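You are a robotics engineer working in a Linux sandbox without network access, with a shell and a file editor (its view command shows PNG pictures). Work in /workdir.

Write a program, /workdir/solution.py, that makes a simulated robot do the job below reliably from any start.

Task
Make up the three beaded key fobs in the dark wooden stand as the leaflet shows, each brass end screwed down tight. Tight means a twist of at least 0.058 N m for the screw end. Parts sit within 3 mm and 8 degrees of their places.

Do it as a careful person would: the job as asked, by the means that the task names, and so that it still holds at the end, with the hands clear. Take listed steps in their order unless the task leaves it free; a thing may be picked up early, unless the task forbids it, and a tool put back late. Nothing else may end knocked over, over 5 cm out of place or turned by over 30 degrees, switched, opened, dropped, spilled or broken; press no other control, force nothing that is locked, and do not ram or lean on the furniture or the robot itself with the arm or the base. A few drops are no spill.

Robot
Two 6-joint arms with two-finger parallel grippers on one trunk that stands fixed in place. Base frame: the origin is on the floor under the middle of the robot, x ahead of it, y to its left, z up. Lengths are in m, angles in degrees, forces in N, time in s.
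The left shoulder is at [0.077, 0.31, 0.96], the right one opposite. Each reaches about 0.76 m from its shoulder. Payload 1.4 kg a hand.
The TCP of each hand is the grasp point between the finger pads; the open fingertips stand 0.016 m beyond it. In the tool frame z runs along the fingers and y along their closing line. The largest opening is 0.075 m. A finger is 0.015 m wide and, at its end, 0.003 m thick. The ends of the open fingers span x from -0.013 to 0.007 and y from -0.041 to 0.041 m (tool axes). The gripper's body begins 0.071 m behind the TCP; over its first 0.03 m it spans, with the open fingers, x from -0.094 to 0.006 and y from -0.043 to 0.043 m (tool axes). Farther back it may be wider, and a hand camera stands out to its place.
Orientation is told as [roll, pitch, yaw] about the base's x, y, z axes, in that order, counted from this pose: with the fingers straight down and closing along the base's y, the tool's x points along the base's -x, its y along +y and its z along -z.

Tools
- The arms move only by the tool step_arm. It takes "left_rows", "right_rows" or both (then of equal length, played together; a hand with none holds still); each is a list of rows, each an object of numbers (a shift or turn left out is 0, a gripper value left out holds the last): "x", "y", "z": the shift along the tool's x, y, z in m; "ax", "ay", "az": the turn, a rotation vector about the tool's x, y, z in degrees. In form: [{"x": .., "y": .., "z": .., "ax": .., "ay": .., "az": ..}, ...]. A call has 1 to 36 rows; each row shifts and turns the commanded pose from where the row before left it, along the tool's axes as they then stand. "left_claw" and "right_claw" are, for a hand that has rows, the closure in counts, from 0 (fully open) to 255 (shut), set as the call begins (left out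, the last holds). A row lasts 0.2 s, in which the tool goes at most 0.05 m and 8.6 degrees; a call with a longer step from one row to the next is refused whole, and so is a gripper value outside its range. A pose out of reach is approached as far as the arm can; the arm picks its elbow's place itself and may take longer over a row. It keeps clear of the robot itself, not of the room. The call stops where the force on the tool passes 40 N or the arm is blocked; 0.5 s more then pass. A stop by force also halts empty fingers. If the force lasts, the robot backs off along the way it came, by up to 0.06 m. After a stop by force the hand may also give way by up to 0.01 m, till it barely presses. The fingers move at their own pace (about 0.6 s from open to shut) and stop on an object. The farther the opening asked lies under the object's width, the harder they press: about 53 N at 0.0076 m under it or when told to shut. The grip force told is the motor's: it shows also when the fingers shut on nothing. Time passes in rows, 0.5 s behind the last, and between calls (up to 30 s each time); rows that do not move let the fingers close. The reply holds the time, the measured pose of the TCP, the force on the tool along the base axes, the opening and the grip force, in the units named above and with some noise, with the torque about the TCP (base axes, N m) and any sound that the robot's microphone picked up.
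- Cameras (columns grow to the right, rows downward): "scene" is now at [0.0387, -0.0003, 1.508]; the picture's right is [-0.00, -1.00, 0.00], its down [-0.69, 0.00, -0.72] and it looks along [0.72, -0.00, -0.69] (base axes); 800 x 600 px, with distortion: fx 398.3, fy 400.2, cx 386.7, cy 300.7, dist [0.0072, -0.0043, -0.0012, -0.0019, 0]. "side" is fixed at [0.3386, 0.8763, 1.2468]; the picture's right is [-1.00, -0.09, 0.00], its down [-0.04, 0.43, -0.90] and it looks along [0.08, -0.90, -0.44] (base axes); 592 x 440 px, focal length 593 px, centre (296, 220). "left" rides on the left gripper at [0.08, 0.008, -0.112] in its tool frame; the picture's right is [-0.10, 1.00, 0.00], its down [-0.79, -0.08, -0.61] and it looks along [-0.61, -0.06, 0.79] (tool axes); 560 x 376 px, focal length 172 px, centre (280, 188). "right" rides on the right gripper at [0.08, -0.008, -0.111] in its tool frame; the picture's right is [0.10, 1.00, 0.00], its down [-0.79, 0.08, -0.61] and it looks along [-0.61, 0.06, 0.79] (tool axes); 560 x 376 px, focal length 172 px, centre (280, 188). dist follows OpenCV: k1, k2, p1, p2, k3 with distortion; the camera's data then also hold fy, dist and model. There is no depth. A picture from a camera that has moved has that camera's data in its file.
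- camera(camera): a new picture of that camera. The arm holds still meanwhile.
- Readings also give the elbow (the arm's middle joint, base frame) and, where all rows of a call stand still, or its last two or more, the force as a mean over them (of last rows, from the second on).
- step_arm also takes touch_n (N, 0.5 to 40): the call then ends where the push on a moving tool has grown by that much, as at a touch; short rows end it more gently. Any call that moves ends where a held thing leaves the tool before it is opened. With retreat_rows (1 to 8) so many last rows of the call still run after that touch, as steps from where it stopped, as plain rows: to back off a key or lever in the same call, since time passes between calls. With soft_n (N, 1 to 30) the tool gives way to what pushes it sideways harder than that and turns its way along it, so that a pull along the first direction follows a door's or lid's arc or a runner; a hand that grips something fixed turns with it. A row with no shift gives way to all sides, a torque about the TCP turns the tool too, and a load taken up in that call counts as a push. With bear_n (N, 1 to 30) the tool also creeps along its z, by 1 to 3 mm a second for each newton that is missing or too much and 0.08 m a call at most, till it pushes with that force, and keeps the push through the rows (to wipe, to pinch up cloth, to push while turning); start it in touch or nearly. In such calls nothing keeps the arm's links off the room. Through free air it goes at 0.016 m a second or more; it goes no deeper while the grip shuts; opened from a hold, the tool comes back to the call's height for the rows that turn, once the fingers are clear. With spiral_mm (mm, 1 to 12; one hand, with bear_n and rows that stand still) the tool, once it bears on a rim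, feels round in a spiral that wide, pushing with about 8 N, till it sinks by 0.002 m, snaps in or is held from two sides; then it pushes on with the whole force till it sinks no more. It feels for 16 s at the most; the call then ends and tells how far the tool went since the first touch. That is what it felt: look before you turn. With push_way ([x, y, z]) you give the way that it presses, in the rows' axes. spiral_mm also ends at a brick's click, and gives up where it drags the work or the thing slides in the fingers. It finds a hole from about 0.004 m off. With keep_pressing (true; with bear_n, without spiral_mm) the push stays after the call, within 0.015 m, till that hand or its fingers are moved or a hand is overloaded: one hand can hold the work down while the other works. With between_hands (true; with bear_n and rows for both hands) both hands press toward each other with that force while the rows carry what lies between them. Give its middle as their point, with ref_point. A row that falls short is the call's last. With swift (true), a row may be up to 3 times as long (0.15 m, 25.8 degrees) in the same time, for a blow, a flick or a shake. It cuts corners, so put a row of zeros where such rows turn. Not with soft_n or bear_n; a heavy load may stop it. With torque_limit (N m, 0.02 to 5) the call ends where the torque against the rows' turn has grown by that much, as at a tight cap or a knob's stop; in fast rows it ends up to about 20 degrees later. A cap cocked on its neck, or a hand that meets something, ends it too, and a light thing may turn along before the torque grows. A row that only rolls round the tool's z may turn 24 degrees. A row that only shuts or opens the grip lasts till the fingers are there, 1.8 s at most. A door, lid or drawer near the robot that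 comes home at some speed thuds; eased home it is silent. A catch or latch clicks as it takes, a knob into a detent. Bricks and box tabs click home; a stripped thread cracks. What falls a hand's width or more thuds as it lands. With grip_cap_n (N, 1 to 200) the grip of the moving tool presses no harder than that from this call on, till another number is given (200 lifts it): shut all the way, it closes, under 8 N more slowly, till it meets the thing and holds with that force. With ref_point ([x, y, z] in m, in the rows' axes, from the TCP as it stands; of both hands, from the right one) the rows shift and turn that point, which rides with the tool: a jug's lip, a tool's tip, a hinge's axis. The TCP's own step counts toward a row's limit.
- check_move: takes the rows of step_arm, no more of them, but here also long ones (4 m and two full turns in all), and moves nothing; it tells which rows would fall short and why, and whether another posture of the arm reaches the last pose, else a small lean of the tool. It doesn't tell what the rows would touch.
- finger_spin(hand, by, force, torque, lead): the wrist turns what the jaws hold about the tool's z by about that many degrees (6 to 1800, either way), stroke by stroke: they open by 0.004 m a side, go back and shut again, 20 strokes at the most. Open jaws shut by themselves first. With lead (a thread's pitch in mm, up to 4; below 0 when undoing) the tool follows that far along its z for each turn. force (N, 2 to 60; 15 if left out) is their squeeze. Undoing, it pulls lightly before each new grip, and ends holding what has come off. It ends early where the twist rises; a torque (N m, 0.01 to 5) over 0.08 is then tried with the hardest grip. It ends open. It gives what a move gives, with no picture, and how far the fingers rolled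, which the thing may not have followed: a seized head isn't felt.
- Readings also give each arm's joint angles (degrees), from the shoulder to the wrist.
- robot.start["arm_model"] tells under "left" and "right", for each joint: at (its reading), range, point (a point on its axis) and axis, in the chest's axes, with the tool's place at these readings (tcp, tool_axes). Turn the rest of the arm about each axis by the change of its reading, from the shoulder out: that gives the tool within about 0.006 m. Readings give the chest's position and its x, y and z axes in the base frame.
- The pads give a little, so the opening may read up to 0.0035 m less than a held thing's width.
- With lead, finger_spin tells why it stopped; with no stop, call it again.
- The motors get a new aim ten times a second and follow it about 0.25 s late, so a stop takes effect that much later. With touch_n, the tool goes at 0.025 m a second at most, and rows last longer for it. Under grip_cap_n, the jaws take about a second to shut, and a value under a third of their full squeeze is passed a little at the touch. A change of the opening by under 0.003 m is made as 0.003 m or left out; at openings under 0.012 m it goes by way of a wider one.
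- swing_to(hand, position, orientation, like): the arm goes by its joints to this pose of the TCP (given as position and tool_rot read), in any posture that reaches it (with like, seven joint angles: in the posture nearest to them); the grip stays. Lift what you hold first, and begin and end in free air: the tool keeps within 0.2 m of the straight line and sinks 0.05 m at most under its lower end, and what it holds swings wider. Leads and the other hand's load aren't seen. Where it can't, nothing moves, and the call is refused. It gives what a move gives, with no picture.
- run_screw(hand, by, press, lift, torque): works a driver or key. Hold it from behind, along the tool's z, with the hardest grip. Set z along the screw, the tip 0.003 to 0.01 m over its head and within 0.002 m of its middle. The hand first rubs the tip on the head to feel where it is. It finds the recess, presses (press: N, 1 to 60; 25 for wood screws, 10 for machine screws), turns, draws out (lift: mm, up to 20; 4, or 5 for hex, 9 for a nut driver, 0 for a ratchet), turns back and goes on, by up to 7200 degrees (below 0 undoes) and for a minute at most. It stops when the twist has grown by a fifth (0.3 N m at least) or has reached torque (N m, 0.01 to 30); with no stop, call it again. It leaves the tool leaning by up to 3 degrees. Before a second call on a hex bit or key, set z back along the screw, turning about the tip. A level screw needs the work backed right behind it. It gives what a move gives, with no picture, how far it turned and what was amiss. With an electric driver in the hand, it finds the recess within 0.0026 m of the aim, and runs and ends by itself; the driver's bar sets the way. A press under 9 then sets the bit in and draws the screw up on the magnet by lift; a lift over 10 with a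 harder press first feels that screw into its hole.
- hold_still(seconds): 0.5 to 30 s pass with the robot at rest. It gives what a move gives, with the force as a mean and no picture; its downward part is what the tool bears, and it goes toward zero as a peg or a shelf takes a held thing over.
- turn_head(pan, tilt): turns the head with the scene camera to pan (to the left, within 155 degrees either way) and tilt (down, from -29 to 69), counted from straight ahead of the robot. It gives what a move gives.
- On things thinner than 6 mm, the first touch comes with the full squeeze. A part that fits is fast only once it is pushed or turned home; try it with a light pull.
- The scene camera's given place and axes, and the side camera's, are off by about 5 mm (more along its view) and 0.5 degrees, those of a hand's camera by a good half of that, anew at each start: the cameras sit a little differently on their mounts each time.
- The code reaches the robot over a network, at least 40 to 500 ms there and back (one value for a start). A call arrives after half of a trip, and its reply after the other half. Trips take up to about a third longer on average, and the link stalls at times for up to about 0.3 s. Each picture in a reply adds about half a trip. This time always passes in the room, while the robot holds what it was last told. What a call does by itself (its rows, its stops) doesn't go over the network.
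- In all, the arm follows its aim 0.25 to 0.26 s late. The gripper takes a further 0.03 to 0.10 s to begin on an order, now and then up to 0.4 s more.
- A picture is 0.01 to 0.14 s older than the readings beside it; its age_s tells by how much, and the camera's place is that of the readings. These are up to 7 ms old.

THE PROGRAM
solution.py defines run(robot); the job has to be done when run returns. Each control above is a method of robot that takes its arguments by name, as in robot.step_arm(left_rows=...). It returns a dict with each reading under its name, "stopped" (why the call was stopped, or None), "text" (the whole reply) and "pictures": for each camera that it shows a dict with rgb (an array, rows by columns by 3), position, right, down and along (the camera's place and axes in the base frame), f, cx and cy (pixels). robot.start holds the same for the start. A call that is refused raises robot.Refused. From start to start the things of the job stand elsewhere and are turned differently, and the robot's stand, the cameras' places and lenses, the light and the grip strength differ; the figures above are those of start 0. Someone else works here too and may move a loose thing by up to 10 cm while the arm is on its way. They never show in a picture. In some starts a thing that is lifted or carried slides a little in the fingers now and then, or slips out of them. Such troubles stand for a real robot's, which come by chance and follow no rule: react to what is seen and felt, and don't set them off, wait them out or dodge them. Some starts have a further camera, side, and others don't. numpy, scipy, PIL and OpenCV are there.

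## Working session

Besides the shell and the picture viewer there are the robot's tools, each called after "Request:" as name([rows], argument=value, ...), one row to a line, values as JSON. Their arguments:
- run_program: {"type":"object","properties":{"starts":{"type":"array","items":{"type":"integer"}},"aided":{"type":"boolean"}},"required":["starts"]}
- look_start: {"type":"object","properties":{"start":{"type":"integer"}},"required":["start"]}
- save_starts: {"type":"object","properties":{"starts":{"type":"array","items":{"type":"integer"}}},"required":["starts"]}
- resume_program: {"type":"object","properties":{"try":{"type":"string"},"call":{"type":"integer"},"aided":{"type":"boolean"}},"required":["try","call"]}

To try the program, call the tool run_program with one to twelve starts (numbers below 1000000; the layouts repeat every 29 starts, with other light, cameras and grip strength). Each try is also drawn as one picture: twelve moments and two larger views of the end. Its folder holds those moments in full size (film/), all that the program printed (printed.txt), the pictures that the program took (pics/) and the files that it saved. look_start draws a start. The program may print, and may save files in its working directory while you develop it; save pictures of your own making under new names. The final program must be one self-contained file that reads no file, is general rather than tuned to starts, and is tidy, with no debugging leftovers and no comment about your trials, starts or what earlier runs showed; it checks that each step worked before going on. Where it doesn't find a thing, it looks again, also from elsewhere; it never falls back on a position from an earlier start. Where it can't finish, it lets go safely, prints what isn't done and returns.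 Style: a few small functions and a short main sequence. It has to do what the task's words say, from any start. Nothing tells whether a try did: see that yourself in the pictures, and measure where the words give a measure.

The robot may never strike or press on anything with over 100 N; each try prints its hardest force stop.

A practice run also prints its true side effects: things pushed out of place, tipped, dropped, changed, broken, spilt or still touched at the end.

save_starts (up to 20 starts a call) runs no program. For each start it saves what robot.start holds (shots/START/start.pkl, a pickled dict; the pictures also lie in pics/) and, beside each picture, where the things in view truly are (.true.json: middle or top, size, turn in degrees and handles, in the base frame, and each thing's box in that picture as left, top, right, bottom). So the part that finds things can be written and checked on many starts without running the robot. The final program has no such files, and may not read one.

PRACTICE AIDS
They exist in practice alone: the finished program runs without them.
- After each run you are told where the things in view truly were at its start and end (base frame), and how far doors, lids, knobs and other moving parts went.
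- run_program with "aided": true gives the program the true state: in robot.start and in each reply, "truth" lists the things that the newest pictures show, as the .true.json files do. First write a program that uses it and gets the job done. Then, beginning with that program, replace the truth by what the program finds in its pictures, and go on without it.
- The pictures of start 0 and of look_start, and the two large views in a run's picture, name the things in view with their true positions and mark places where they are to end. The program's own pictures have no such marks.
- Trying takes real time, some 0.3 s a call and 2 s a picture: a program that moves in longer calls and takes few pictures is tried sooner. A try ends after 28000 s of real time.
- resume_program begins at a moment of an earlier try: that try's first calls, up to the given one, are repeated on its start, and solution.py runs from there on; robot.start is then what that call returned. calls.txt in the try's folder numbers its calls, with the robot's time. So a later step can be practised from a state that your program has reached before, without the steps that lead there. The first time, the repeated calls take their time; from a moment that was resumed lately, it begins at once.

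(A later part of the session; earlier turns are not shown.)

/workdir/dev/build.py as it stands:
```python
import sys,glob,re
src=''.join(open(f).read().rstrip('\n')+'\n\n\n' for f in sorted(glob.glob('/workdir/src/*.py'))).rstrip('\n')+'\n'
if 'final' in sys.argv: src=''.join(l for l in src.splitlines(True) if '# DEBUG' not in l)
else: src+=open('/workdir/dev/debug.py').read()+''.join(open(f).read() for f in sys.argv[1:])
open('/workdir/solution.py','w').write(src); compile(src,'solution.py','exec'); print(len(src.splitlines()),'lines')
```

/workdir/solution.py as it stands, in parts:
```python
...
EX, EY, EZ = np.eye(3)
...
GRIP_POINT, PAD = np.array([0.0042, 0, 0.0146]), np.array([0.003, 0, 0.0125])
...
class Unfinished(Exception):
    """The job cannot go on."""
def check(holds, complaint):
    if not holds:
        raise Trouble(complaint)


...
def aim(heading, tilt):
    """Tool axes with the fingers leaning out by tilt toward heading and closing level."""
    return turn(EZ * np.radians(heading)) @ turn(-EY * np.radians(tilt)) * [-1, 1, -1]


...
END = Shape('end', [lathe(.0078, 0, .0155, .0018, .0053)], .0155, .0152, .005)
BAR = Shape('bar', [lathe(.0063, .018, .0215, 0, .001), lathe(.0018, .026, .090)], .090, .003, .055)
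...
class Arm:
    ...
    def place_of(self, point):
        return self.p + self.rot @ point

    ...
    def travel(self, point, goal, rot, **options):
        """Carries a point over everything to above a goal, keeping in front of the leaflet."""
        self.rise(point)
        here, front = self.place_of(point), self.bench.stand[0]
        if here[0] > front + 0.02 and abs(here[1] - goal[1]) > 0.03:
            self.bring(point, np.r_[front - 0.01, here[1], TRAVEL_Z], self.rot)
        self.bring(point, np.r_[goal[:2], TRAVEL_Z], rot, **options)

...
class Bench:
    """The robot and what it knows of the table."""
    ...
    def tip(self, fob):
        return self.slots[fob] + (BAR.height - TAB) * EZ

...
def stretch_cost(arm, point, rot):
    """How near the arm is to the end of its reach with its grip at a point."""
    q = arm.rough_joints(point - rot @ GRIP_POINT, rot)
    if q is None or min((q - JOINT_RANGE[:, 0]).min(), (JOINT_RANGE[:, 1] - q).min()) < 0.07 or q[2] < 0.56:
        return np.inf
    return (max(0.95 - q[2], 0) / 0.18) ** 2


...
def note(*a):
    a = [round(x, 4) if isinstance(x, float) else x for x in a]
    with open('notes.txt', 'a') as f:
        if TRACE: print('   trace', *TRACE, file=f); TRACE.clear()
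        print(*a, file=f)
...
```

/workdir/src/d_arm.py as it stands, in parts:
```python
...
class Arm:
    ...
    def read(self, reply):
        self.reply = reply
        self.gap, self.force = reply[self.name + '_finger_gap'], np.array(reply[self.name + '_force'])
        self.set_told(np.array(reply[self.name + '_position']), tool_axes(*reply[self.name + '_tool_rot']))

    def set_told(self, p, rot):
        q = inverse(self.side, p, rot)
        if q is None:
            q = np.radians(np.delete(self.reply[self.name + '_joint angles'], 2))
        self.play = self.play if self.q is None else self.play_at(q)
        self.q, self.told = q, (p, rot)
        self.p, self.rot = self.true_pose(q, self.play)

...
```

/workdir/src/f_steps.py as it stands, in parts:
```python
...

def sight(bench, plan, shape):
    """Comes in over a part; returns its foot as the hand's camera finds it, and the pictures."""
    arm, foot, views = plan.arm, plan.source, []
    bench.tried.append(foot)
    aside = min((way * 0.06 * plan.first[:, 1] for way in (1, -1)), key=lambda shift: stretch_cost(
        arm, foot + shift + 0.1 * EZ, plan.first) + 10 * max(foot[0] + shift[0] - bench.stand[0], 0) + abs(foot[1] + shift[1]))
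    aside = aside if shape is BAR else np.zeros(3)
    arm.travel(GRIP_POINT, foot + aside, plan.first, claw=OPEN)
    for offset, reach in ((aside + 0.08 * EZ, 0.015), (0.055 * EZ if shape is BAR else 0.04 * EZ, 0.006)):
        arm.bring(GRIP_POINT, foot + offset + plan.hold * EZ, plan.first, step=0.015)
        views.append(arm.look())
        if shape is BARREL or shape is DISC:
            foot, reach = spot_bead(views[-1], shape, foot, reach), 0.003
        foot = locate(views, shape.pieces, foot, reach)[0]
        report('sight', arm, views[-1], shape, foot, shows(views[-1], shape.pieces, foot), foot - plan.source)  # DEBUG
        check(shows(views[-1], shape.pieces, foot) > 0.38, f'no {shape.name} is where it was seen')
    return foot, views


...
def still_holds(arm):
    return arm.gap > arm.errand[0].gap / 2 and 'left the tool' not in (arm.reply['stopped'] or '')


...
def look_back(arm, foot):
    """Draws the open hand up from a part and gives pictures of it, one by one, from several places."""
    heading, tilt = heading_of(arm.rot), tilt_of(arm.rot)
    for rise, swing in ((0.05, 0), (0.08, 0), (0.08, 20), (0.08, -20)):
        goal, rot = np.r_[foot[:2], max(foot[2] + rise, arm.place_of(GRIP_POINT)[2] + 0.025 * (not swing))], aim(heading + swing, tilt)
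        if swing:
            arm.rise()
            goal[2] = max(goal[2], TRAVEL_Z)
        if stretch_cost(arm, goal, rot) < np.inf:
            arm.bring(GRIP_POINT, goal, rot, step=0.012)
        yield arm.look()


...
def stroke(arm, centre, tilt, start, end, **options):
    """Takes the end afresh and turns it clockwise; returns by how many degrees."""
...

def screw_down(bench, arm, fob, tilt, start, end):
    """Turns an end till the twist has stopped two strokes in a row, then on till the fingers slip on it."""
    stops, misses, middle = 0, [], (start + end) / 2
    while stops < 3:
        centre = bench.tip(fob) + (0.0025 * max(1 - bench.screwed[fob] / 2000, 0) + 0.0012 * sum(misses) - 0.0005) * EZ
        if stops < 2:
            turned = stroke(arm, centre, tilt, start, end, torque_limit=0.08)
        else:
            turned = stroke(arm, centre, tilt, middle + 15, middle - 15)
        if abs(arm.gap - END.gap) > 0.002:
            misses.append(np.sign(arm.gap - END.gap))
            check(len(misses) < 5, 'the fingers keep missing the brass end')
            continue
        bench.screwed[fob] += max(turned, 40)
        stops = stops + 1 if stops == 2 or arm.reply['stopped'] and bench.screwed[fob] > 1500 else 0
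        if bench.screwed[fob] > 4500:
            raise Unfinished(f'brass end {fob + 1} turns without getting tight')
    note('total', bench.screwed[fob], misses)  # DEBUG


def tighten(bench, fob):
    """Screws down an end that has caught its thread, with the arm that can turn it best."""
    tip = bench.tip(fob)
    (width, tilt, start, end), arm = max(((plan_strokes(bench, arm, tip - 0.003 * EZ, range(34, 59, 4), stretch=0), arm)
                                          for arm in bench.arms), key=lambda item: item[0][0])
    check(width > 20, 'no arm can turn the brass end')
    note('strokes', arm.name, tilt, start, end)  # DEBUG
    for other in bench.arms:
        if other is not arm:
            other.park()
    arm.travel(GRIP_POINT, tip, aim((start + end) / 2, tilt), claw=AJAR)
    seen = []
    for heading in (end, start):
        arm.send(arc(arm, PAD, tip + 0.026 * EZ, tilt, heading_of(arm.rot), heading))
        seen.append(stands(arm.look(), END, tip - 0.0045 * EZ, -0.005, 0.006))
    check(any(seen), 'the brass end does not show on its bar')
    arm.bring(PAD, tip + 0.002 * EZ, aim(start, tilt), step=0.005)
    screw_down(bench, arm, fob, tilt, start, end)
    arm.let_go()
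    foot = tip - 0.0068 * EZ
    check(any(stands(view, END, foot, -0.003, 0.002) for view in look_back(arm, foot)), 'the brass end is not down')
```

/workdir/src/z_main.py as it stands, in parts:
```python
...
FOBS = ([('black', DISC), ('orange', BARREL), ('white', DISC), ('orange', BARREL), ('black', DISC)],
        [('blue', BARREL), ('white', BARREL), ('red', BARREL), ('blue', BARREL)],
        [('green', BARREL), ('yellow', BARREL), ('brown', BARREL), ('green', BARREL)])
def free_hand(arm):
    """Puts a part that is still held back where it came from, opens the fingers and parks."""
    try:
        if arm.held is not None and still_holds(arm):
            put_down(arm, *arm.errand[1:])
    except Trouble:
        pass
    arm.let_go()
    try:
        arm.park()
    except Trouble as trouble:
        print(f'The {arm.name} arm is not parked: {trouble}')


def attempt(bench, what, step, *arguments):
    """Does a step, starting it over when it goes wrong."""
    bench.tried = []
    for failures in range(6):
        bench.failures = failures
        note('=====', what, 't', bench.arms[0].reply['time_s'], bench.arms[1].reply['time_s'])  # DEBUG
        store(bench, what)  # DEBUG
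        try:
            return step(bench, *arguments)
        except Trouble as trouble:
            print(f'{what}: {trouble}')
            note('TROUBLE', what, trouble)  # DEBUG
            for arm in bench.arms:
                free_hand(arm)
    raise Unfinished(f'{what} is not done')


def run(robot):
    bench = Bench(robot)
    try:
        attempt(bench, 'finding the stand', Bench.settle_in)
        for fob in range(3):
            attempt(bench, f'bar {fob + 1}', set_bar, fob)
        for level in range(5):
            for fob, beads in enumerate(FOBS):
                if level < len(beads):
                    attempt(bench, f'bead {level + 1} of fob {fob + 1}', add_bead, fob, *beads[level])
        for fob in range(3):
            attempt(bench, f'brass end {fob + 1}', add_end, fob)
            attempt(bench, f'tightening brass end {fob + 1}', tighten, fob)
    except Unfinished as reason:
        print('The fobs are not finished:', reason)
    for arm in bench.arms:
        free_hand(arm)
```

```bash
cd /workdir && export OMP_NUM_THREADS=1 && python3 - <<'E'
p='src/f_steps.py'; s=open(p).read()
old=s[s.index("def screw_down("):s.index("def tighten(")]
new='''def screw_down(bench, arm, fob, tilt, start, end):
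    """Turns an end till the twist has stopped two strokes in a row, then on till the fingers slip on it."""
    stops, misses, middle = 0, [], (start + end) / 2
    while stops < 3:
        centre = bench.tip(fob) + (0.0005 + 0.0025 * max(1 - bench.screwed[fob] / 2000, 0) + 0.0012 * sum(misses)) * EZ
        if stops < 2:
            turned = stroke(arm, centre, tilt, start, end, torque_limit=0.08)
        else:
            turned = stroke(arm, centre, tilt, middle + 15, middle - 15)
        if abs(arm.gap - END.gap) > 0.002:
            misses.append(np.sign(arm.gap - END.gap))
            check(len(misses) < 5, 'the fingers keep missing the brass end')
            continue
        bench.screwed[fob] += max(turned, 40)
        seated = arm.stopped_by('torque') and bench.screwed[fob] > 1500
        stops = stops + 1 if seated or stops == 2 else 0
        if bench.screwed[fob] > 4500:
            raise Unfinished(f'brass end {fob + 1} turns without getting tight')
    note('total', bench.screwed[fob], misses)  # DEBUG


'''
s=s.replace(old,new)
old="arm.gap > arm.errand[0].gap / 2 and 'left the tool' not in (arm.reply['stopped'] or '')"
assert old in s
s=s.replace(old,"arm.gap > arm.errand[0].gap / 2 and not arm.stopped_by('left the tool')")
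open(p,'w').write(s)
p='src/d_arm.py'; s=open(p).read()
old="    def set_told(self, p, rot):"
s=s.replace(old,"    def stopped_by(self, words):\n        return words in (self.reply.get('stopped') or '')\n\n"+old)
old="        self.gap, self.force = reply[self.name + '_finger_gap'], np.array(reply[self.name + '_force'])\n"
assert old in s
s=s.replace("        self.reply = reply\n"+old,"        self.reply, self.gap = reply, reply[self.name + '_finger_gap']\n")
open(p,'w').write(s)
p='src/z_main.py'; s=open(p).read()
s=s[:s.index("def run(robot):")]+'''def leaflet():
    """The steps in their order, each with its name, its function and that one's arguments."""
    steps = [(f'bar {fob + 1}', set_bar, fob) for fob in range(3)]
    steps += [(f'bead {level + 1} of fob {fob + 1}', add_bead, fob, *beads[level])
              for level in range(5) for fob, beads in enumerate(FOBS) if level < len(beads)]
    for fob in range(3):
        steps += [(f'brass end {fob + 1}', add_end, fob), (f'tightening brass end {fob + 1}', tighten, fob)]
    return steps


def run(robot):
    bench, steps = Bench(robot), [('finding the stand', Bench.settle_in)] + leaflet()
    try:
        while steps:
            attempt(bench, *steps[0])
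            steps.pop(0)
    except Unfinished as reason:
        print(f'Giving up, as {reason}. Not done:', ', '.join(step[0] for step in steps))
    for arm in bench.arms:
        free_hand(arm)
'''
s=s.replace("raise Unfinished(f'{what} is not done')","raise Unfinished(f'{what} keeps going wrong')")
s=s.replace("        except Trouble as trouble:\n            print(f'{what}: {trouble}')","        except (Trouble, ValueError) as trouble:\n            print(f'{what}: {trouble}')")
open(p,'w').write(s)
E
grep -n "\.force" src/*.py; python3 dev/build.py final && cat > /tmp/unused.py <<'E'
import ast,collections,re
src=open('/workdir/solution.py').read(); T=ast.parse(src)
loads=collections.Counter(n.id for n in ast.walk(T) if isinstance(n,ast.Name) and isinstance(n.ctx,ast.Load))
attrs=collections.Counter(n.attr for n in ast.walk(T) if isinstance(n,ast.Attribute) and isinstance(n.ctx,ast.Load))
for n in T.body:
    if isinstance(n,(ast.FunctionDef,ast.ClassDef)) and not loads[n.name]: print('unused def',n.name)
    if isinstance(n,ast.Assign):
        for t in ast.walk(n):
            if isinstance(t,ast.Name) and isinstance(t.ctx,ast.Store) and not loads[t.id]: print('unused const',t.id)
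    if isinstance(n,(ast.Import,ast.ImportFrom)):
        for a in n.names:
            if not loads[a.asname or a.name]: print('unused import',a.name)
    if isinstance(n,ast.ClassDef):
        for m in n.body:
            if isinstance(m,ast.FunctionDef) and not attrs[m.name] and m.name!='__init__': print('unused method',m.name)
for n in ast.walk(T):
    if isinstance(n,ast.Attribute) and isinstance(n.ctx,ast.Store) and not attrs[n.attr]: print('unused attr',n.attr)
    if isinstance(n,ast.FunctionDef):
        L={x.id for x in ast.walk(n) if isinstance(x,ast.Name) and isinstance(x.ctx,ast.Load)}
        S={x.id for x in ast.walk(n) if isinstance(x,ast.Name) and isinstance(x.ctx,ast.Store)}|{a.arg for a in n.args.args}
        if S-L-{'_'}: print('unused local',n.name,S-L-{'_'})
        if n.end_lineno-n.lineno>24: print('long',n.name,n.end_lineno-n.lineno)
import builtins
defined={n.id for n in ast.walk(T) if isinstance(n,ast.Name) and isinstance(n.ctx,ast.Store)}|{n.name for n in ast.walk(T) if isinstance(n,(ast.FunctionDef,ast.ClassDef,ast.ExceptHandler))}|{n.arg for n in ast.walk(T) if isinstance(n,ast.arg)}|{a.asname or a.name for n in ast.walk(T) if isinstance(n,(ast.Import,ast.ImportFrom)) for a in n.names}
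print('undefined',[k for k in loads if k not in defined and not hasattr(builtins,k)])
print('long lines',[(i+1,len(l)) for i,l in enumerate(src.splitlines()) if len(l)>125])
E
python3 /tmp/unused.py
```

```text
1246 lines
undefined []
long lines [(849, 127), (933, 135)]
```

```bash
cd /workdir && export OMP_NUM_THREADS=1 && python3 - <<'E'
p='src/f_steps.py'; s=open(p).read()
old=s[s.index("    aside = min((way * 0.06"):s.index("    arm.travel(GRIP_POINT, foot + aside")]
s=s.replace(old,"    aside = side_step(bench, plan) if shape is BAR else np.zeros(3)\n")
s=s.replace("def sight(bench, plan, shape):",'''def side_step(bench, plan):
    """A shift to the easier side of a part, for a second line of sight to it."""
    def cost(shift):
        place = plan.source + shift
        return stretch_cost(plan.arm, place + 0.1 * EZ, plan.first) + 10 * max(place[0] - bench.stand[0], 0) + abs(place[1])

    return min((way * 0.06 * plan.first[:, 1] for way in (1, -1)), key=cost)


def sight(bench, plan, shape):''')
old="        goal, rot = np.r_[foot[:2], max(foot[2] + rise, arm.place_of(GRIP_POINT)[2] + 0.025 * (not swing))], aim(heading + swing, tilt)\n"
assert old in s
s=s.replace(old,"        goal = np.r_[foot[:2], max(foot[2] + rise, arm.place_of(GRIP_POINT)[2] + 0.025 * (not swing))]\n        rot = aim(heading + swing, tilt)\n")
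open(p,'w').write(s)
E
python3 dev/build.py final && python3 /tmp/unused.py && grep -n -i -E "debug|start [0-9]|trial|open\(|pickle|truth|note\(|report\(" solution.py; grep -n "#" solution.py | grep -v -- "-----"; python3 dev/build.py
```

```text
1254 lines
undefined []
long lines []
15:# Spread of an arm's errors: base turn and shift, camera shift and turn, joint offsets, gains and play.
19:# Balls (x, y, z, radius; tool axes) round the camera, its bracket, the body and the half-open fingers.
276:# A shape: its convex pieces, its height, the gap that the fingers read on it, and how high the fingertips take it.
284:# Logarithms of red and of blue over green, and of brightness, all against the mat.
1084:        # A bead that slips out right over its bar may have dropped onto it.
1351 lines
```

Request:
run_program(starts=[63,65,67,69,70,72,74,75,76,77,88,89], aided=true)

```text
start 63: the program ran to its end; ended at 2334 s after 1217 calls; force stops 0; side effects: none; picture: runs/034_start63/film.png
truly, at the start (base frame, m): bead bar middle [0.434, 0.002, 0.789], turned -95.0 degrees; bead bar middle [0.429, -0.048, 0.789], turned -95.0 degrees; bead bar middle [0.425, -0.098, 0.789], turned -95.0 degrees; black disc bead middle [0.542, 0.327, 0.749], turned 113.0 degrees; orange barrel bead middle [0.389, -0.279, 0.751], turned 111.0 degrees; white disc bead middle [0.454, -0.303, 0.749], turned 111.0 degrees; orange barrel bead middle [0.409, -0.325, 0.751], turned 111.0 degrees; black disc bead middle [0.499, 0.304, 0.749], turned 113.0 degrees; blue barrel bead middle [0.434, -0.265, 0.751], turned 111.0 degrees; white barrel bead middle [0.562, 0.279, 0.751], turned 113.0 degrees; red barrel bead middle [0.518, 0.262, 0.751], turned 113.0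 degrees; blue barrel bead middle [0.525, -0.222, 0.751], turned 111.0 degrees; green barrel bead middle [0.472, 0.238, 0.751], turned 113.0 degrees; yellow barrel bead middle [0.54, -0.272, 0.751], turned 111.0 degrees; brown barrel bead middle [0.588, 0.349, 0.751], turned 113.0 degrees; green barrel bead middle [0.476, -0.243, 0.751], turned 111.0 degrees
truly, at the end (base frame, m): bead bar middle [0.55, 0.085, 0.793], turned -94.0 degrees; bead bar middle [0.55, 0.01, 0.793], turned -94.0 degrees; bead bar middle [0.55, -0.065, 0.793], turned -93.0 degrees; black disc bead middle [0.55, 0.085, 0.776], turned 78.0 degrees; orange barrel bead middle [0.549, 0.085, 0.788], turned 136.0 degrees; white disc bead middle [0.55, 0.085, 0.801], turned 172.0 degrees; orange barrel bead middle [0.549, 0.085, 0.813], turned 154.0 degrees; black disc bead middle [0.55, 0.085, 0.826], turned 95.0 degrees; blue barrel bead middle [0.55, 0.01, 0.823], turned 51.0 degrees; white barrel bead middle [0.55, 0.01, 0.793], turned 71.0 degrees; red barrel bead middle [0.55, 0.01, 0.808], turned 62.0 degrees; blue barrel bead middle [0.55, 0.01, 0.778], turned 118.0 degrees; green barrel bead middle [0.55, -0.065, 0.823], turned 54.0 degrees; yellow barrel bead middle [0.55, -0.065, 0.793], turned 124.0 degrees; brown barrel bead middle [0.55, -0.065, 0.808], turned 65.0 degrees; green barrel bead middle [0.55, -0.065, 0.778], turned 125.0 degrees
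bead 1 of fob 1: no disc is where it was seen

start 65: the program ran to its end; ended at 1813 s after 1182 calls; force stops 0; side effects: none; picture: runs/034_start65/film.png
truly, at the start (base frame, m): bead bar middle [0.443, -0.064, 0.789], turned -91.0 degrees; bead bar middle [0.442, -0.114, 0.789], turned -91.0 degrees; bead bar middle [0.441, -0.164, 0.789], turned -91.0 degrees; black disc bead middle [0.48, 0.113, 0.749], turned 98.0 degrees; orange barrel bead middle [0.376, -0.373, 0.751], turned 89.0 degrees; white disc bead middle [0.427, -0.42, 0.749], turned 89.0 degrees; orange barrel bead middle [0.376, -0.423, 0.751], turned 89.0 degrees; black disc bead middle [0.433, 0.103, 0.749], turned 98.0 degrees; blue barrel bead middle [0.423, -0.377, 0.751], turned 89.0 degrees; white barrel bead middle [0.487, 0.062, 0.751], turned 98.0 degrees; red barrel bead middle [0.44, 0.057, 0.751], turned 98.0 degrees; blue barrel bead middle [0.524, -0.373, 0.751], turned 89.0 degrees; green barrel bead middle [0.39, 0.046, 0.751], turned 98.0 degrees; yellow barrel bead middle [0.519, -0.425, 0.751], turned 89.0 degrees; brown barrel bead middle [0.53, 0.122, 0.751], turned 98.0 degrees; green barrel bead middle [0.471, -0.373, 0.751], turned 89.0 degrees
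truly, at the end (base frame, m): bead bar middle [0.55, -0.215, 0.793], turned -94.0 degrees; bead bar middle [0.55, -0.065, 0.793], turned -94.0 degrees; bead bar middle [0.55, -0.14, 0.793], turned -93.0 degrees; black disc bead middle [0.55, -0.066, 0.776], turned 66.0 degrees; orange barrel bead middle [0.55, -0.066, 0.788], turned 119.0 degrees; white disc bead middle [0.55, -0.065, 0.801], turned 141.0 degrees; orange barrel bead middle [0.55, -0.065, 0.813], turned 124.0 degrees; black disc bead middle [0.55, -0.065, 0.826], turned 69.0 degrees; blue barrel bead middle [0.551, -0.14, 0.823], turned 111.0 degrees; white barrel bead middle [0.55, -0.14, 0.793], turned 71.0 degrees; red barrel bead middle [0.551, -0.14, 0.808], turned 67.0 degrees; blue barrel bead middle [0.55, -0.141, 0.778], turned 108.0 degrees; green barrel bead middle [0.55, -0.215, 0.778], turned 60.0 degrees; yellow barrel bead middle [0.55, -0.215, 0.793], turned 109.0 degrees; brown barrel bead middle [0.55, -0.215, 0.808], turned 65.0 degrees; green barrel bead middle [0.55, -0.215, 0.823], turned 109.0 degrees
bead 2 of fob 2: no barrel is where it was seen

start 67: the program ran to its end; ended at 1867 s after 1164 calls; force stops 0; side effects: none; picture: runs/034_start67/film.png
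truly, at the start (base frame, m): bead bar middle [0.393, -0.116, 0.789], turned -87.0 degrees; bead bar middle [0.395, -0.166, 0.789], turned -87.0 degrees; bead bar middle [0.397, -0.215, 0.789], turned -87.0 degrees; black disc bead middle [0.502, 0.192, 0.749], turned 83.0 degrees; orange barrel bead middle [0.421, -0.315, 0.751], turned 84.0 degrees; white disc bead middle [0.467, -0.366, 0.749], turned 84.0 degrees; orange barrel bead middle [0.417, -0.365, 0.751], turned 84.0 degrees; black disc bead middle [0.454, 0.194, 0.749], turned 83.0 degrees; blue barrel bead middle [0.467, -0.323, 0.751], turned 84.0 degrees; white barrel bead middle [0.496, 0.141, 0.751], turned 83.0 degrees; red barrel bead middle [0.449, 0.148, 0.751], turned 83.0 degrees; blue barrel bead middle [0.568, -0.328, 0.751], turned 84.0 degrees; green barrel bead middle [0.397, 0.15, 0.751], turned 83.0 degrees; yellow barrel bead middle [0.558, -0.379, 0.751], turned 84.0 degrees; brown barrel bead middle [0.553, 0.189, 0.751], turned 83.0 degrees; green barrel bead middle [0.515, -0.323, 0.751], turned 84.0 degrees
truly, at the end (base frame, m): bead bar middle [0.55, -0.015, 0.793], turned -94.0 degrees; bead bar middle [0.55, -0.09, 0.793], turned -94.0 degrees; bead bar middle [0.55, -0.165, 0.793], turned -94.0 degrees; black disc bead middle [0.549, -0.016, 0.776], turned 60.0 degrees; orange barrel bead middle [0.55, -0.016, 0.788], turned 115.0 degrees; white disc bead middle [0.55, -0.016, 0.801], turned 98.0 degrees; orange barrel bead middle [0.55, -0.016, 0.813], turned 123.0 degrees; black disc bead middle [0.55, -0.016, 0.826], turned 61.0 degrees; blue barrel bead middle [0.55, -0.09, 0.823], turned 111.0 degrees; white barrel bead middle [0.55, -0.09, 0.793], turned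 67.0 degrees; red barrel bead middle [0.55, -0.09, 0.808], turned 57.0 degrees; blue barrel bead middle [0.55, -0.089, 0.778], turned 110.0 degrees; green barrel bead middle [0.55, -0.165, 0.823], turned 36.0 degrees; yellow barrel bead middle [0.55, -0.165, 0.793], turned 103.0 degrees; brown barrel bead middle [0.55, -0.165, 0.808], turned 19.0 degrees; green barrel bead middle [0.55, -0.165, 0.778], turned 97.0 degrees

start 69: the program ran to its end; ended at 2494 s after 1460 calls; force stops 0; side effects: none; picture: runs/034_start69/film.png
truly, at the start (base frame, m): bead bar middle [0.547, 0.116, 0.789], turned -81.0 degrees; bead bar middle [0.554, 0.066, 0.789], turned -81.0 degrees; bead bar middle [0.562, 0.017, 0.789], turned -81.0 degrees; black disc bead middle [0.573, 0.289, 0.749], turned 97.0 degrees; orange barrel bead middle [0.493, -0.303, 0.751], turned 122.0 degrees; white disc bead middle [0.562, -0.314, 0.749], turned 122.0 degrees; orange barrel bead middle [0.521, -0.344, 0.751], turned 122.0 degrees; black disc bead middle [0.526, 0.28, 0.749], turned 97.0 degrees; blue barrel bead middle [0.535, -0.28, 0.751], turned 122.0 degrees; white barrel bead middle [0.58, 0.238, 0.751], turned 97.0 degrees; red barrel bead middle [0.533, 0.234, 0.751], turned 97.0 degrees; blue barrel bead middle [0.616, -0.221, 0.751], turned 122.0 degrees; green barrel bead middle [0.482, 0.223, 0.751], turned 97.0 degrees; yellow barrel bead middle [0.641, -0.267, 0.751], turned 122.0 degrees; brown barrel bead middle [0.624, 0.298, 0.751], turned 97.0 degrees; green barrel bead middle [0.572, -0.251, 0.751], turned 122.0 degrees
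truly, at the end (base frame, m): bead bar middle [0.65, 0.085, 0.793], turned -93.0 degrees; bead bar middle [0.65, 0.01, 0.793], turned -94.0 degrees; bead bar middle [0.65, -0.065, 0.793], turned -94.0 degrees; black disc bead middle [0.65, 0.085, 0.776], turned 73.0 degrees; orange barrel bead middle [0.65, 0.085, 0.788], turned 168.0 degrees; white disc bead middle [0.649, 0.085, 0.801], turned 180.0 degrees; orange barrel bead middle [0.65, 0.085, 0.813], turned 172.0 degrees; black disc bead middle [0.65, 0.085, 0.826], turned 72.0 degrees; blue barrel bead middle [0.65, 0.01, 0.823], turned 139.0 degrees; white barrel bead middle [0.65, 0.009, 0.793], turned 69.0 degrees; red barrel bead middle [0.65, 0.01, 0.808], turned 50.0 degrees; blue barrel bead middle [0.65, 0.01, 0.778], turned 138.0 degrees; green barrel bead middle [0.65, -0.065, 0.823], turned 40.0 degrees; yellow barrel bead middle [0.65, -0.065, 0.793], turned 131.0 degrees; brown barrel bead middle [0.65, -0.065, 0.808], turned 40.0 degrees; green barrel bead middle [0.65, -0.065, 0.778], turned 132.0 degrees

start 70: the program ran to its end; ended at 1972 s after 1174 calls; force stops 0; side effects: none; picture: runs/034_start70/film.png
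truly, at the start (base frame, m): bead bar middle [0.404, -0.122, 0.789], turned -115.0 degrees; bead bar middle [0.382, -0.167, 0.789], turned -115.0 degrees; bead bar middle [0.361, -0.212, 0.789], turned -115.0 degrees; black disc bead middle [0.42, 0.232, 0.749], turned 111.0 degrees; orange barrel bead middle [0.352, -0.337, 0.751], turned 82.0 degrees; white disc bead middle [0.398, -0.389, 0.749], turned 82.0 degrees; orange barrel bead middle [0.347, -0.387, 0.751], turned 82.0 degrees; black disc bead middle [0.377, 0.211, 0.749], turned 111.0 degrees; blue barrel bead middle [0.399, -0.346, 0.751], turned 82.0 degrees; white barrel bead middle [0.439, 0.184, 0.751], turned 111.0 degrees; red barrel bead middle [0.394, 0.168, 0.751], turned 111.0 degrees; blue barrel bead middle [0.5, -0.354, 0.751], turned 82.0 degrees; green barrel bead middle [0.348, 0.146, 0.751], turned 111.0 degrees; yellow barrel bead middle [0.488, -0.405, 0.751], turned 82.0 degrees; brown barrel bead middle [0.467, 0.253, 0.751], turned 111.0 degrees; green barrel bead middle [0.447, -0.348, 0.751], turned 82.0 degrees
truly, at the end (base frame, m): bead bar middle [0.5, -0.165, 0.793], turned -94.0 degrees; bead bar middle [0.5, -0.09, 0.793], turned -94.0 degrees; bead bar middle [0.5, -0.015, 0.793], turned -94.0 degrees; black disc bead middle [0.5, -0.014, 0.776], turned 83.0 degrees; orange barrel bead middle [0.5, -0.015, 0.788], turned 121.0 degrees; white disc bead middle [0.5, -0.015, 0.801], turned 145.0 degrees; orange barrel bead middle [0.5, -0.015, 0.813], turned 132.0 degrees; black disc bead middle [0.5, -0.015, 0.826], turned 82.0 degrees; blue barrel bead middle [0.5, -0.09, 0.823], turned 100.0 degrees; white barrel bead middle [0.5, -0.091, 0.793], turned 82.0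 degrees; red barrel bead middle [0.501, -0.09, 0.808], turned 77.0 degrees; blue barrel bead middle [0.5, -0.09, 0.778], turned 97.0 degrees; green barrel bead middle [0.5, -0.166, 0.823], turned 71.0 degrees; yellow barrel bead middle [0.5, -0.166, 0.793], turned 110.0 degrees; brown barrel bead middle [0.5, -0.166, 0.808], turned 67.0 degrees; green barrel bead middle [0.5, -0.166, 0.778], turned 102.0 degrees

start 72: the program ran to its end; ended at 2465 s after 1414 calls; force stops 0; side effects: none; picture: runs/034_start72/film.png
truly, at the start (base frame, m): bead bar middle [0.486, 0.004, 0.789], turned -90.0 degrees; bead bar middle [0.486, -0.046, 0.789], turned -90.0 degrees; bead bar middle [0.486, -0.096, 0.789], turned -90.0 degrees; black disc bead middle [0.636, 0.29, 0.749], turned 83.0 degrees; orange barrel bead middle [0.47, -0.214, 0.751], turned 69.0 degrees; white disc bead middle [0.503, -0.276, 0.749], turned 69.0 degrees; orange barrel bead middle [0.454, -0.262, 0.751], turned 69.0 degrees; black disc bead middle [0.589, 0.292, 0.749], turned 83.0 degrees; blue barrel bead middle [0.514, -0.234, 0.751], turned 69.0 degrees; white barrel bead middle [0.63, 0.239, 0.751], turned 83.0 degrees; red barrel bead middle [0.583, 0.246, 0.751], turned 83.0 degrees; blue barrel bead middle [0.61, -0.264, 0.751], turned 69.0 degrees; green barrel bead middle [0.532, 0.248, 0.751], turned 83.0 degrees; yellow barrel bead middle [0.587, -0.311, 0.751], turned 69.0 degrees; brown barrel bead middle [0.687, 0.286, 0.751], turned 83.0 degrees; green barrel bead middle [0.56, -0.246, 0.751], turned 69.0 degrees
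truly, at the end (base frame, m): bead bar middle [0.6, 0.085, 0.793], turned -94.0 degrees; bead bar middle [0.6, 0.01, 0.793], turned -94.0 degrees; bead bar middle [0.6, -0.065, 0.793], turned -93.0 degrees; black disc bead middle [0.601, 0.084, 0.776], turned 58.0 degrees; orange barrel bead middle [0.6, 0.085, 0.813], turned 101.0 degrees; white disc bead middle [0.6, 0.085, 0.801], turned 110.0 degrees; orange barrel bead middle [0.6, 0.085, 0.788], turned 110.0 degrees; black disc bead middle [0.6, 0.085, 0.826], turned 50.0 degrees; blue barrel bead middle [0.6, 0.009, 0.823], turned 86.0 degrees; white barrel bead middle [0.6, 0.009, 0.793], turned 53.0 degrees; red barrel bead middle [0.6, 0.009, 0.808], turned 46.0 degrees; blue barrel bead middle [0.6, 0.01, 0.778], turned 110.0 degrees; green barrel bead middle [0.6, -0.065, 0.823], turned 35.0 degrees; yellow barrel bead middle [0.6, -0.065, 0.793], turned 90.0 degrees; brown barrel bead middle [0.6, -0.065, 0.808], turned 27.0 degrees; green barrel bead middle [0.6, -0.065, 0.778], turned 83.0 degrees
bead 1 of fob 2: no barrel is where it was seen

start 74: the program ran to its end; ended at 1790 s after 1175 calls; force stops 0; side effects: none; picture: runs/034_start74/film.png
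truly, at the start (base frame, m): bead bar middle [0.46, -0.103, 0.789], turned -111.0 degrees; bead bar middle [0.442, -0.149, 0.789], turned -111.0 degrees; bead bar middle [0.424, -0.196, 0.789], turned -111.0 degrees; black disc bead middle [0.498, 0.215, 0.749], turned 74.0 degrees; orange barrel bead middle [0.421, -0.319, 0.751], turned 94.0 degrees; white disc bead middle [0.476, -0.361, 0.749], turned 94.0 degrees; orange barrel bead middle [0.426, -0.369, 0.751], turned 94.0 degrees; black disc bead middle [0.451, 0.225, 0.749], turned 74.0 degrees; blue barrel bead middle [0.468, -0.318, 0.751], turned 94.0 degrees; white barrel bead middle [0.484, 0.166, 0.751], turned 74.0 degrees; red barrel bead middle [0.439, 0.18, 0.751], turned 74.0 degrees; blue barrel bead middle [0.569, -0.305, 0.751], turned 94.0 degrees; green barrel bead middle [0.388, 0.19, 0.751], turned 74.0 degrees; yellow barrel bead middle [0.568, -0.357, 0.751], turned 94.0 degrees; brown barrel bead middle [0.548, 0.204, 0.751], turned 74.0 degrees; green barrel bead middle [0.516, -0.31, 0.751], turned 94.0 degrees
truly, at the end (base frame, m): bead bar middle [0.55, -0.165, 0.793], turned -94.0 degrees; bead bar middle [0.55, -0.09, 0.793], turned -93.0 degrees; bead bar middle [0.55, -0.015, 0.793], turned -94.0 degrees; black disc bead middle [0.55, -0.016, 0.776], turned 45.0 degrees; orange barrel bead middle [0.551, -0.016, 0.788], turned 119.0 degrees; white disc bead middle [0.55, -0.015, 0.801], turned 149.0 degrees; orange barrel bead middle [0.55, -0.016, 0.813], turned 130.0 degrees; black disc bead middle [0.55, -0.016, 0.826], turned 47.0 degrees; blue barrel bead middle [0.55, -0.091, 0.823], turned 115.0 degrees; white barrel bead middle [0.55, -0.091, 0.793], turned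 57.0 degrees; red barrel bead middle [0.55, -0.091, 0.808], turned 41.0 degrees; blue barrel bead middle [0.55, -0.091, 0.778], turned 115.0 degrees; green barrel bead middle [0.55, -0.165, 0.823], turned 30.0 degrees; yellow barrel bead middle [0.55, -0.165, 0.793], turned 114.0 degrees; brown barrel bead middle [0.55, -0.165, 0.808], turned 15.0 degrees; green barrel bead middle [0.55, -0.166, 0.778], turned 107.0 degrees

start 75: the program ran to its end; ended at 2148 s after 1288 calls; force stops 0; side effects: none; picture: runs/034_start75/film.png
truly, at the start (base frame, m): bead bar middle [0.44, -0.008, 0.789], turned -79.0 degrees; bead bar middle [0.45, -0.057, 0.789], turned -79.0 degrees; bead bar middle [0.459, -0.106, 0.789], turned -79.0 degrees; black disc bead middle [0.492, 0.304, 0.749], turned 112.0 degrees; orange barrel bead middle [0.429, -0.212, 0.751], turned 83.0 degrees; white disc bead middle [0.476, -0.264, 0.749], turned 83.0 degrees; orange barrel bead middle [0.425, -0.262, 0.751], turned 83.0 degrees; black disc bead middle [0.449, 0.283, 0.749], turned 112.0 degrees; blue barrel bead middle [0.476, -0.221, 0.751], turned 83.0 degrees; white barrel bead middle [0.511, 0.257, 0.751], turned 112.0 degrees; red barrel bead middle [0.467, 0.24, 0.751], turned 112.0 degrees; blue barrel bead middle [0.577, -0.227, 0.751], turned 83.0 degrees; green barrel bead middle [0.42, 0.217, 0.751], turned 112.0 degrees; yellow barrel bead middle [0.566, -0.278, 0.751], turned 83.0 degrees; brown barrel bead middle [0.539, 0.326, 0.751], turned 112.0 degrees; green barrel bead middle [0.524, -0.222, 0.751], turned 83.0 degrees
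truly, at the end (base frame, m): bead bar middle [0.55, 0.085, 0.793], turned -94.0 degrees; bead bar middle [0.55, 0.01, 0.793], turned -94.0 degrees; bead bar middle [0.55, -0.065, 0.793], turned -94.0 degrees; black disc bead middle [0.55, 0.085, 0.776], turned 81.0 degrees; orange barrel bead middle [0.55, 0.086, 0.788], turned 106.0 degrees; white disc bead middle [0.55, 0.086, 0.801], turned 99.0 degrees; orange barrel bead middle [0.55, 0.086, 0.813], turned 108.0 degrees; black disc bead middle [0.55, 0.086, 0.826], turned 90.0 degrees; blue barrel bead middle [0.55, 0.01, 0.823], turned 17.0 degrees; white barrel bead middle [0.551, 0.01, 0.793], turned 82.0 degrees; red barrel bead middle [0.55, 0.01, 0.808], turned 88.0 degrees; blue barrel bead middle [0.551, 0.01, 0.778], turned 104.0 degrees; green barrel bead middle [0.55, -0.065, 0.823], turned 85.0 degrees; yellow barrel bead middle [0.55, -0.065, 0.793], turned 107.0 degrees; brown barrel bead middle [0.55, -0.066, 0.808], turned 62.0 degrees; green barrel bead middle [0.549, -0.065, 0.778], turned 96.0 degrees
bead 3 of fob 3: no barrel is where it was seen

start 76: the program ran to its end; ended at 2067 s after 1226 calls; force stops 0; side effects: none; picture: runs/034_start76/film.png
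truly, at the start (base frame, m): bead bar middle [0.466, -0.015, 0.789], turned -63.0 degrees; bead bar middle [0.489, -0.059, 0.789], turned -63.0 degrees; bead bar middle [0.512, -0.104, 0.789], turned -63.0 degrees; black disc bead middle [0.576, 0.209, 0.749], turned 82.0 degrees; orange barrel bead middle [0.463, -0.316, 0.751], turned 87.0 degrees; white disc bead middle [0.513, -0.365, 0.749], turned 87.0 degrees; orange barrel bead middle [0.462, -0.367, 0.751], turned 87.0 degrees; black disc bead middle [0.528, 0.213, 0.749], turned 82.0 degrees; blue barrel bead middle [0.51, -0.321, 0.751], turned 87.0 degrees; white barrel bead middle [0.568, 0.158, 0.751], turned 82.0 degrees; red barrel bead middle [0.522, 0.167, 0.751], turned 82.0 degrees; blue barrel bead middle [0.611, -0.32, 0.751], turned 87.0 degrees; green barrel bead middle [0.47, 0.17, 0.751], turned 82.0 degrees; yellow barrel bead middle [0.604, -0.371, 0.751], turned 87.0 degrees; brown barrel bead middle [0.627, 0.204, 0.751], turned 82.0 degrees; green barrel bead middle [0.558, -0.319, 0.751], turned 87.0 degrees
truly, at the end (base frame, m): bead bar middle [0.6, -0.015, 0.793], turned -93.0 degrees; bead bar middle [0.6, -0.09, 0.793], turned -94.0 degrees; bead bar middle [0.6, -0.165, 0.793], turned -94.0 degrees; black disc bead middle [0.6, -0.014, 0.776], turned 61.0 degrees; orange barrel bead middle [0.6, -0.014, 0.788], turned 114.0 degrees; white disc bead middle [0.6, -0.015, 0.801], turned 101.0 degrees; orange barrel bead middle [0.6, -0.014, 0.813], turned 125.0 degrees; black disc bead middle [0.6, -0.014, 0.826], turned 58.0 degrees; blue barrel bead middle [0.601, -0.09, 0.823], turned 106.0 degrees; white barrel bead middle [0.601, -0.09, 0.793], turned 59.0 degrees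; red barrel bead middle [0.601, -0.09, 0.808], turned 41.0 degrees; blue barrel bead middle [0.601, -0.09, 0.778], turned 107.0 degrees; green barrel bead middle [0.601, -0.165, 0.823], turned 44.0 degrees; yellow barrel bead middle [0.601, -0.165, 0.793], turned 102.0 degrees; brown barrel bead middle [0.6, -0.165, 0.808], turned 31.0 degrees; green barrel bead middle [0.601, -0.165, 0.778], turned 95.0 degrees

start 77: the program ran to its end; ended at 1979 s after 1209 calls; force stops 0; side effects: none; picture: runs/034_start77/film.png
truly, at the start (base frame, m): bead bar middle [0.448, 0.075, 0.789], turned -86.0 degrees; bead bar middle [0.452, 0.025, 0.789], turned -86.0 degrees; bead bar middle [0.456, -0.024, 0.789], turned -86.0 degrees; black disc bead middle [0.586, 0.287, 0.749], turned 89.0 degrees; orange barrel bead middle [0.399, -0.275, 0.751], turned 86.0 degrees; white disc bead middle [0.448, -0.325, 0.749], turned 86.0 degrees; orange barrel bead middle [0.398, -0.326, 0.751], turned 86.0 degrees; black disc bead middle [0.539, 0.284, 0.749], turned 89.0 degrees; blue barrel bead middle [0.446, -0.281, 0.751], turned 86.0 degrees; white barrel bead middle [0.585, 0.236, 0.751], turned 89.0 degrees; red barrel bead middle [0.538, 0.238, 0.751], turned 89.0 degrees; blue barrel bead middle [0.547, -0.282, 0.751], turned 86.0 degrees; green barrel bead middle [0.486, 0.235, 0.751], turned 89.0 degrees; yellow barrel bead middle [0.539, -0.333, 0.751], turned 86.0 degrees; brown barrel bead middle [0.638, 0.289, 0.751], turned 89.0 degrees; green barrel bead middle [0.494, -0.28, 0.751], turned 86.0 degrees
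truly, at the end (base frame, m): bead bar middle [0.55, 0.035, 0.793], turned -94.0 degrees; bead bar middle [0.55, -0.115, 0.793], turned -94.0 degrees; bead bar middle [0.55, -0.04, 0.793], turned -94.0 degrees; black disc bead middle [0.55, 0.034, 0.776], turned 49.0 degrees; orange barrel bead middle [0.55, 0.034, 0.813], turned 105.0 degrees; white disc bead middle [0.55, 0.034, 0.801], turned 94.0 degrees; orange barrel bead middle [0.55, 0.034, 0.788], turned 118.0 degrees; black disc bead middle [0.55, 0.034, 0.826], turned 49.0 degrees; blue barrel bead middle [0.55, -0.039, 0.823], turned 113.0 degrees; white barrel bead middle [0.549, -0.04, 0.793], turned 52.0 degrees; red barrel bead middle [0.55, -0.04, 0.808], turned 42.0 degrees; blue barrel bead middle [0.549, -0.04, 0.778], turned 115.0 degrees; green barrel bead middle [0.55, -0.115, 0.823], turned 49.0 degrees; yellow barrel bead middle [0.55, -0.116, 0.793], turned 105.0 degrees; brown barrel bead middle [0.55, -0.115, 0.808], turned 49.0 degrees; green barrel bead middle [0.55, -0.115, 0.778], turned 99.0 degrees

start 88: the program ran to its end; ended at 2177 s after 1320 calls; force stops 0; side effects: none; picture: runs/034_start88/film.png
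truly, at the start (base frame, m): bead bar middle [0.505, -0.128, 0.789], turned -64.0 degrees; bead bar middle [0.527, -0.173, 0.789], turned -64.0 degrees; bead bar middle [0.55, -0.218, 0.789], turned -64.0 degrees; black disc bead middle [0.611, 0.14, 0.749], turned 76.0 degrees; orange barrel bead middle [0.488, -0.444, 0.751], turned 115.0 degrees; white disc bead middle [0.555, -0.463, 0.749], turned 115.0 degrees; orange barrel bead middle [0.511, -0.488, 0.751], turned 115.0 degrees; black disc bead middle [0.564, 0.148, 0.749], turned 76.0 degrees; blue barrel bead middle [0.532, -0.426, 0.751], turned 115.0 degrees; white barrel bead middle [0.598, 0.09, 0.751], turned 76.0 degrees; red barrel bead middle [0.553, 0.103, 0.751], turned 76.0 degrees; blue barrel bead middle [0.621, -0.378, 0.751], turned 115.0 degrees; green barrel bead middle [0.502, 0.111, 0.751], turned 76.0 degrees; yellow barrel bead middle [0.639, -0.427, 0.751], turned 115.0 degrees; brown barrel bead middle [0.661, 0.129, 0.751], turned 76.0 degrees; green barrel bead middle [0.574, -0.402, 0.751], turned 115.0 degrees
truly, at the end (base frame, m): bead bar middle [0.65, -0.065, 0.793], turned -93.0 degrees; bead bar middle [0.65, -0.139, 0.793], turned -93.0 degrees; bead bar middle [0.65, -0.215, 0.793], turned -94.0 degrees; black disc bead middle [0.65, -0.065, 0.826], turned 50.0 degrees; orange barrel bead middle [0.65, -0.066, 0.788], turned 160.0 degrees; white disc bead middle [0.65, -0.065, 0.801], turned 177.0 degrees; orange barrel bead middle [0.65, -0.065, 0.813], turned 159.0 degrees; black disc bead middle [0.65, -0.066, 0.776], turned 49.0 degrees; blue barrel bead middle [0.65, -0.139, 0.823], turned 143.0 degrees; white barrel bead middle [0.649, -0.139, 0.793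], turned 40.0 degrees; red barrel bead middle [0.649, -0.139, 0.808], turned 47.0 degrees; blue barrel bead middle [0.65, -0.14, 0.778], turned 129.0 degrees; green barrel bead middle [0.65, -0.216, 0.823], turned 34.0 degrees; yellow barrel bead middle [0.65, -0.216, 0.793], turned 128.0 degrees; brown barrel bead middle [0.65, -0.216, 0.808], turned 35.0 degrees; green barrel bead middle [0.65, -0.216, 0.778], turned 128.0 degrees

start 89: the program ran to its end; ended at 2096 s after 1338 calls; force stops 0; side effects: none; picture: runs/034_start89/film.png
truly, at the start (base frame, m): bead bar middle [0.455, 0.033, 0.789], turned -89.0 degrees; bead bar middle [0.456, -0.017, 0.789], turned -89.0 degrees; bead bar middle [0.458, -0.067, 0.789], turned -89.0 degrees; black disc bead middle [0.568, 0.224, 0.749], turned 77.0 degrees; orange barrel bead middle [0.465, -0.265, 0.751], turned 77.0 degrees; white disc bead middle [0.505, -0.322, 0.749], turned 77.0 degrees; orange barrel bead middle [0.455, -0.314, 0.751], turned 77.0 degrees; black disc bead middle [0.521, 0.231, 0.749], turned 77.0 degrees; blue barrel bead middle [0.51, -0.278, 0.751], turned 77.0 degrees; white barrel bead middle [0.556, 0.174, 0.751], turned 77.0 degrees; red barrel bead middle [0.511, 0.186, 0.751], turned 77.0 degrees; blue barrel bead middle [0.61, -0.296, 0.751], turned 77.0 degrees; green barrel bead middle [0.459, 0.194, 0.751], turned 77.0 degrees; yellow barrel bead middle [0.594, -0.345, 0.751], turned 77.0 degrees; brown barrel bead middle [0.618, 0.215, 0.751], turned 77.0 degrees; green barrel bead middle [0.558, -0.285, 0.751], turned 77.0 degrees
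truly, at the end (base frame, m): bead bar middle [0.6, -0.165, 0.793], turned -94.0 degrees; bead bar middle [0.6, -0.089, 0.793], turned -94.0 degrees; bead bar middle [0.6, -0.015, 0.793], turned -93.0 degrees; black disc bead middle [0.6, -0.015, 0.776], turned 49.0 degrees; orange barrel bead middle [0.601, -0.015, 0.813], turned 99.0 degrees; white disc bead middle [0.601, -0.015, 0.801], turned 100.0 degrees; orange barrel bead middle [0.6, -0.015, 0.788], turned 103.0 degrees; black disc bead middle [0.6, -0.014, 0.826], turned 53.0 degrees; blue barrel bead middle [0.6, -0.09, 0.823], turned -1.0 degrees; white barrel bead middle [0.6, -0.09, 0.793], turned 36.0 degrees; red barrel bead middle [0.6, -0.09, 0.808], turned 22.0 degrees; blue barrel bead middle [0.6, -0.089, 0.778], turned 89.0 degrees; green barrel bead middle [0.6, -0.165, 0.823], turned 39.0 degrees; yellow barrel bead middle [0.6, -0.165, 0.793], turned 91.0 degrees; brown barrel bead middle [0.6, -0.165, 0.808], turned 25.0 degrees; green barrel bead middle [0.6, -0.166, 0.778], turned 81.0 degrees
bead 4 of fob 3: the fingers did not close on the barrel
```

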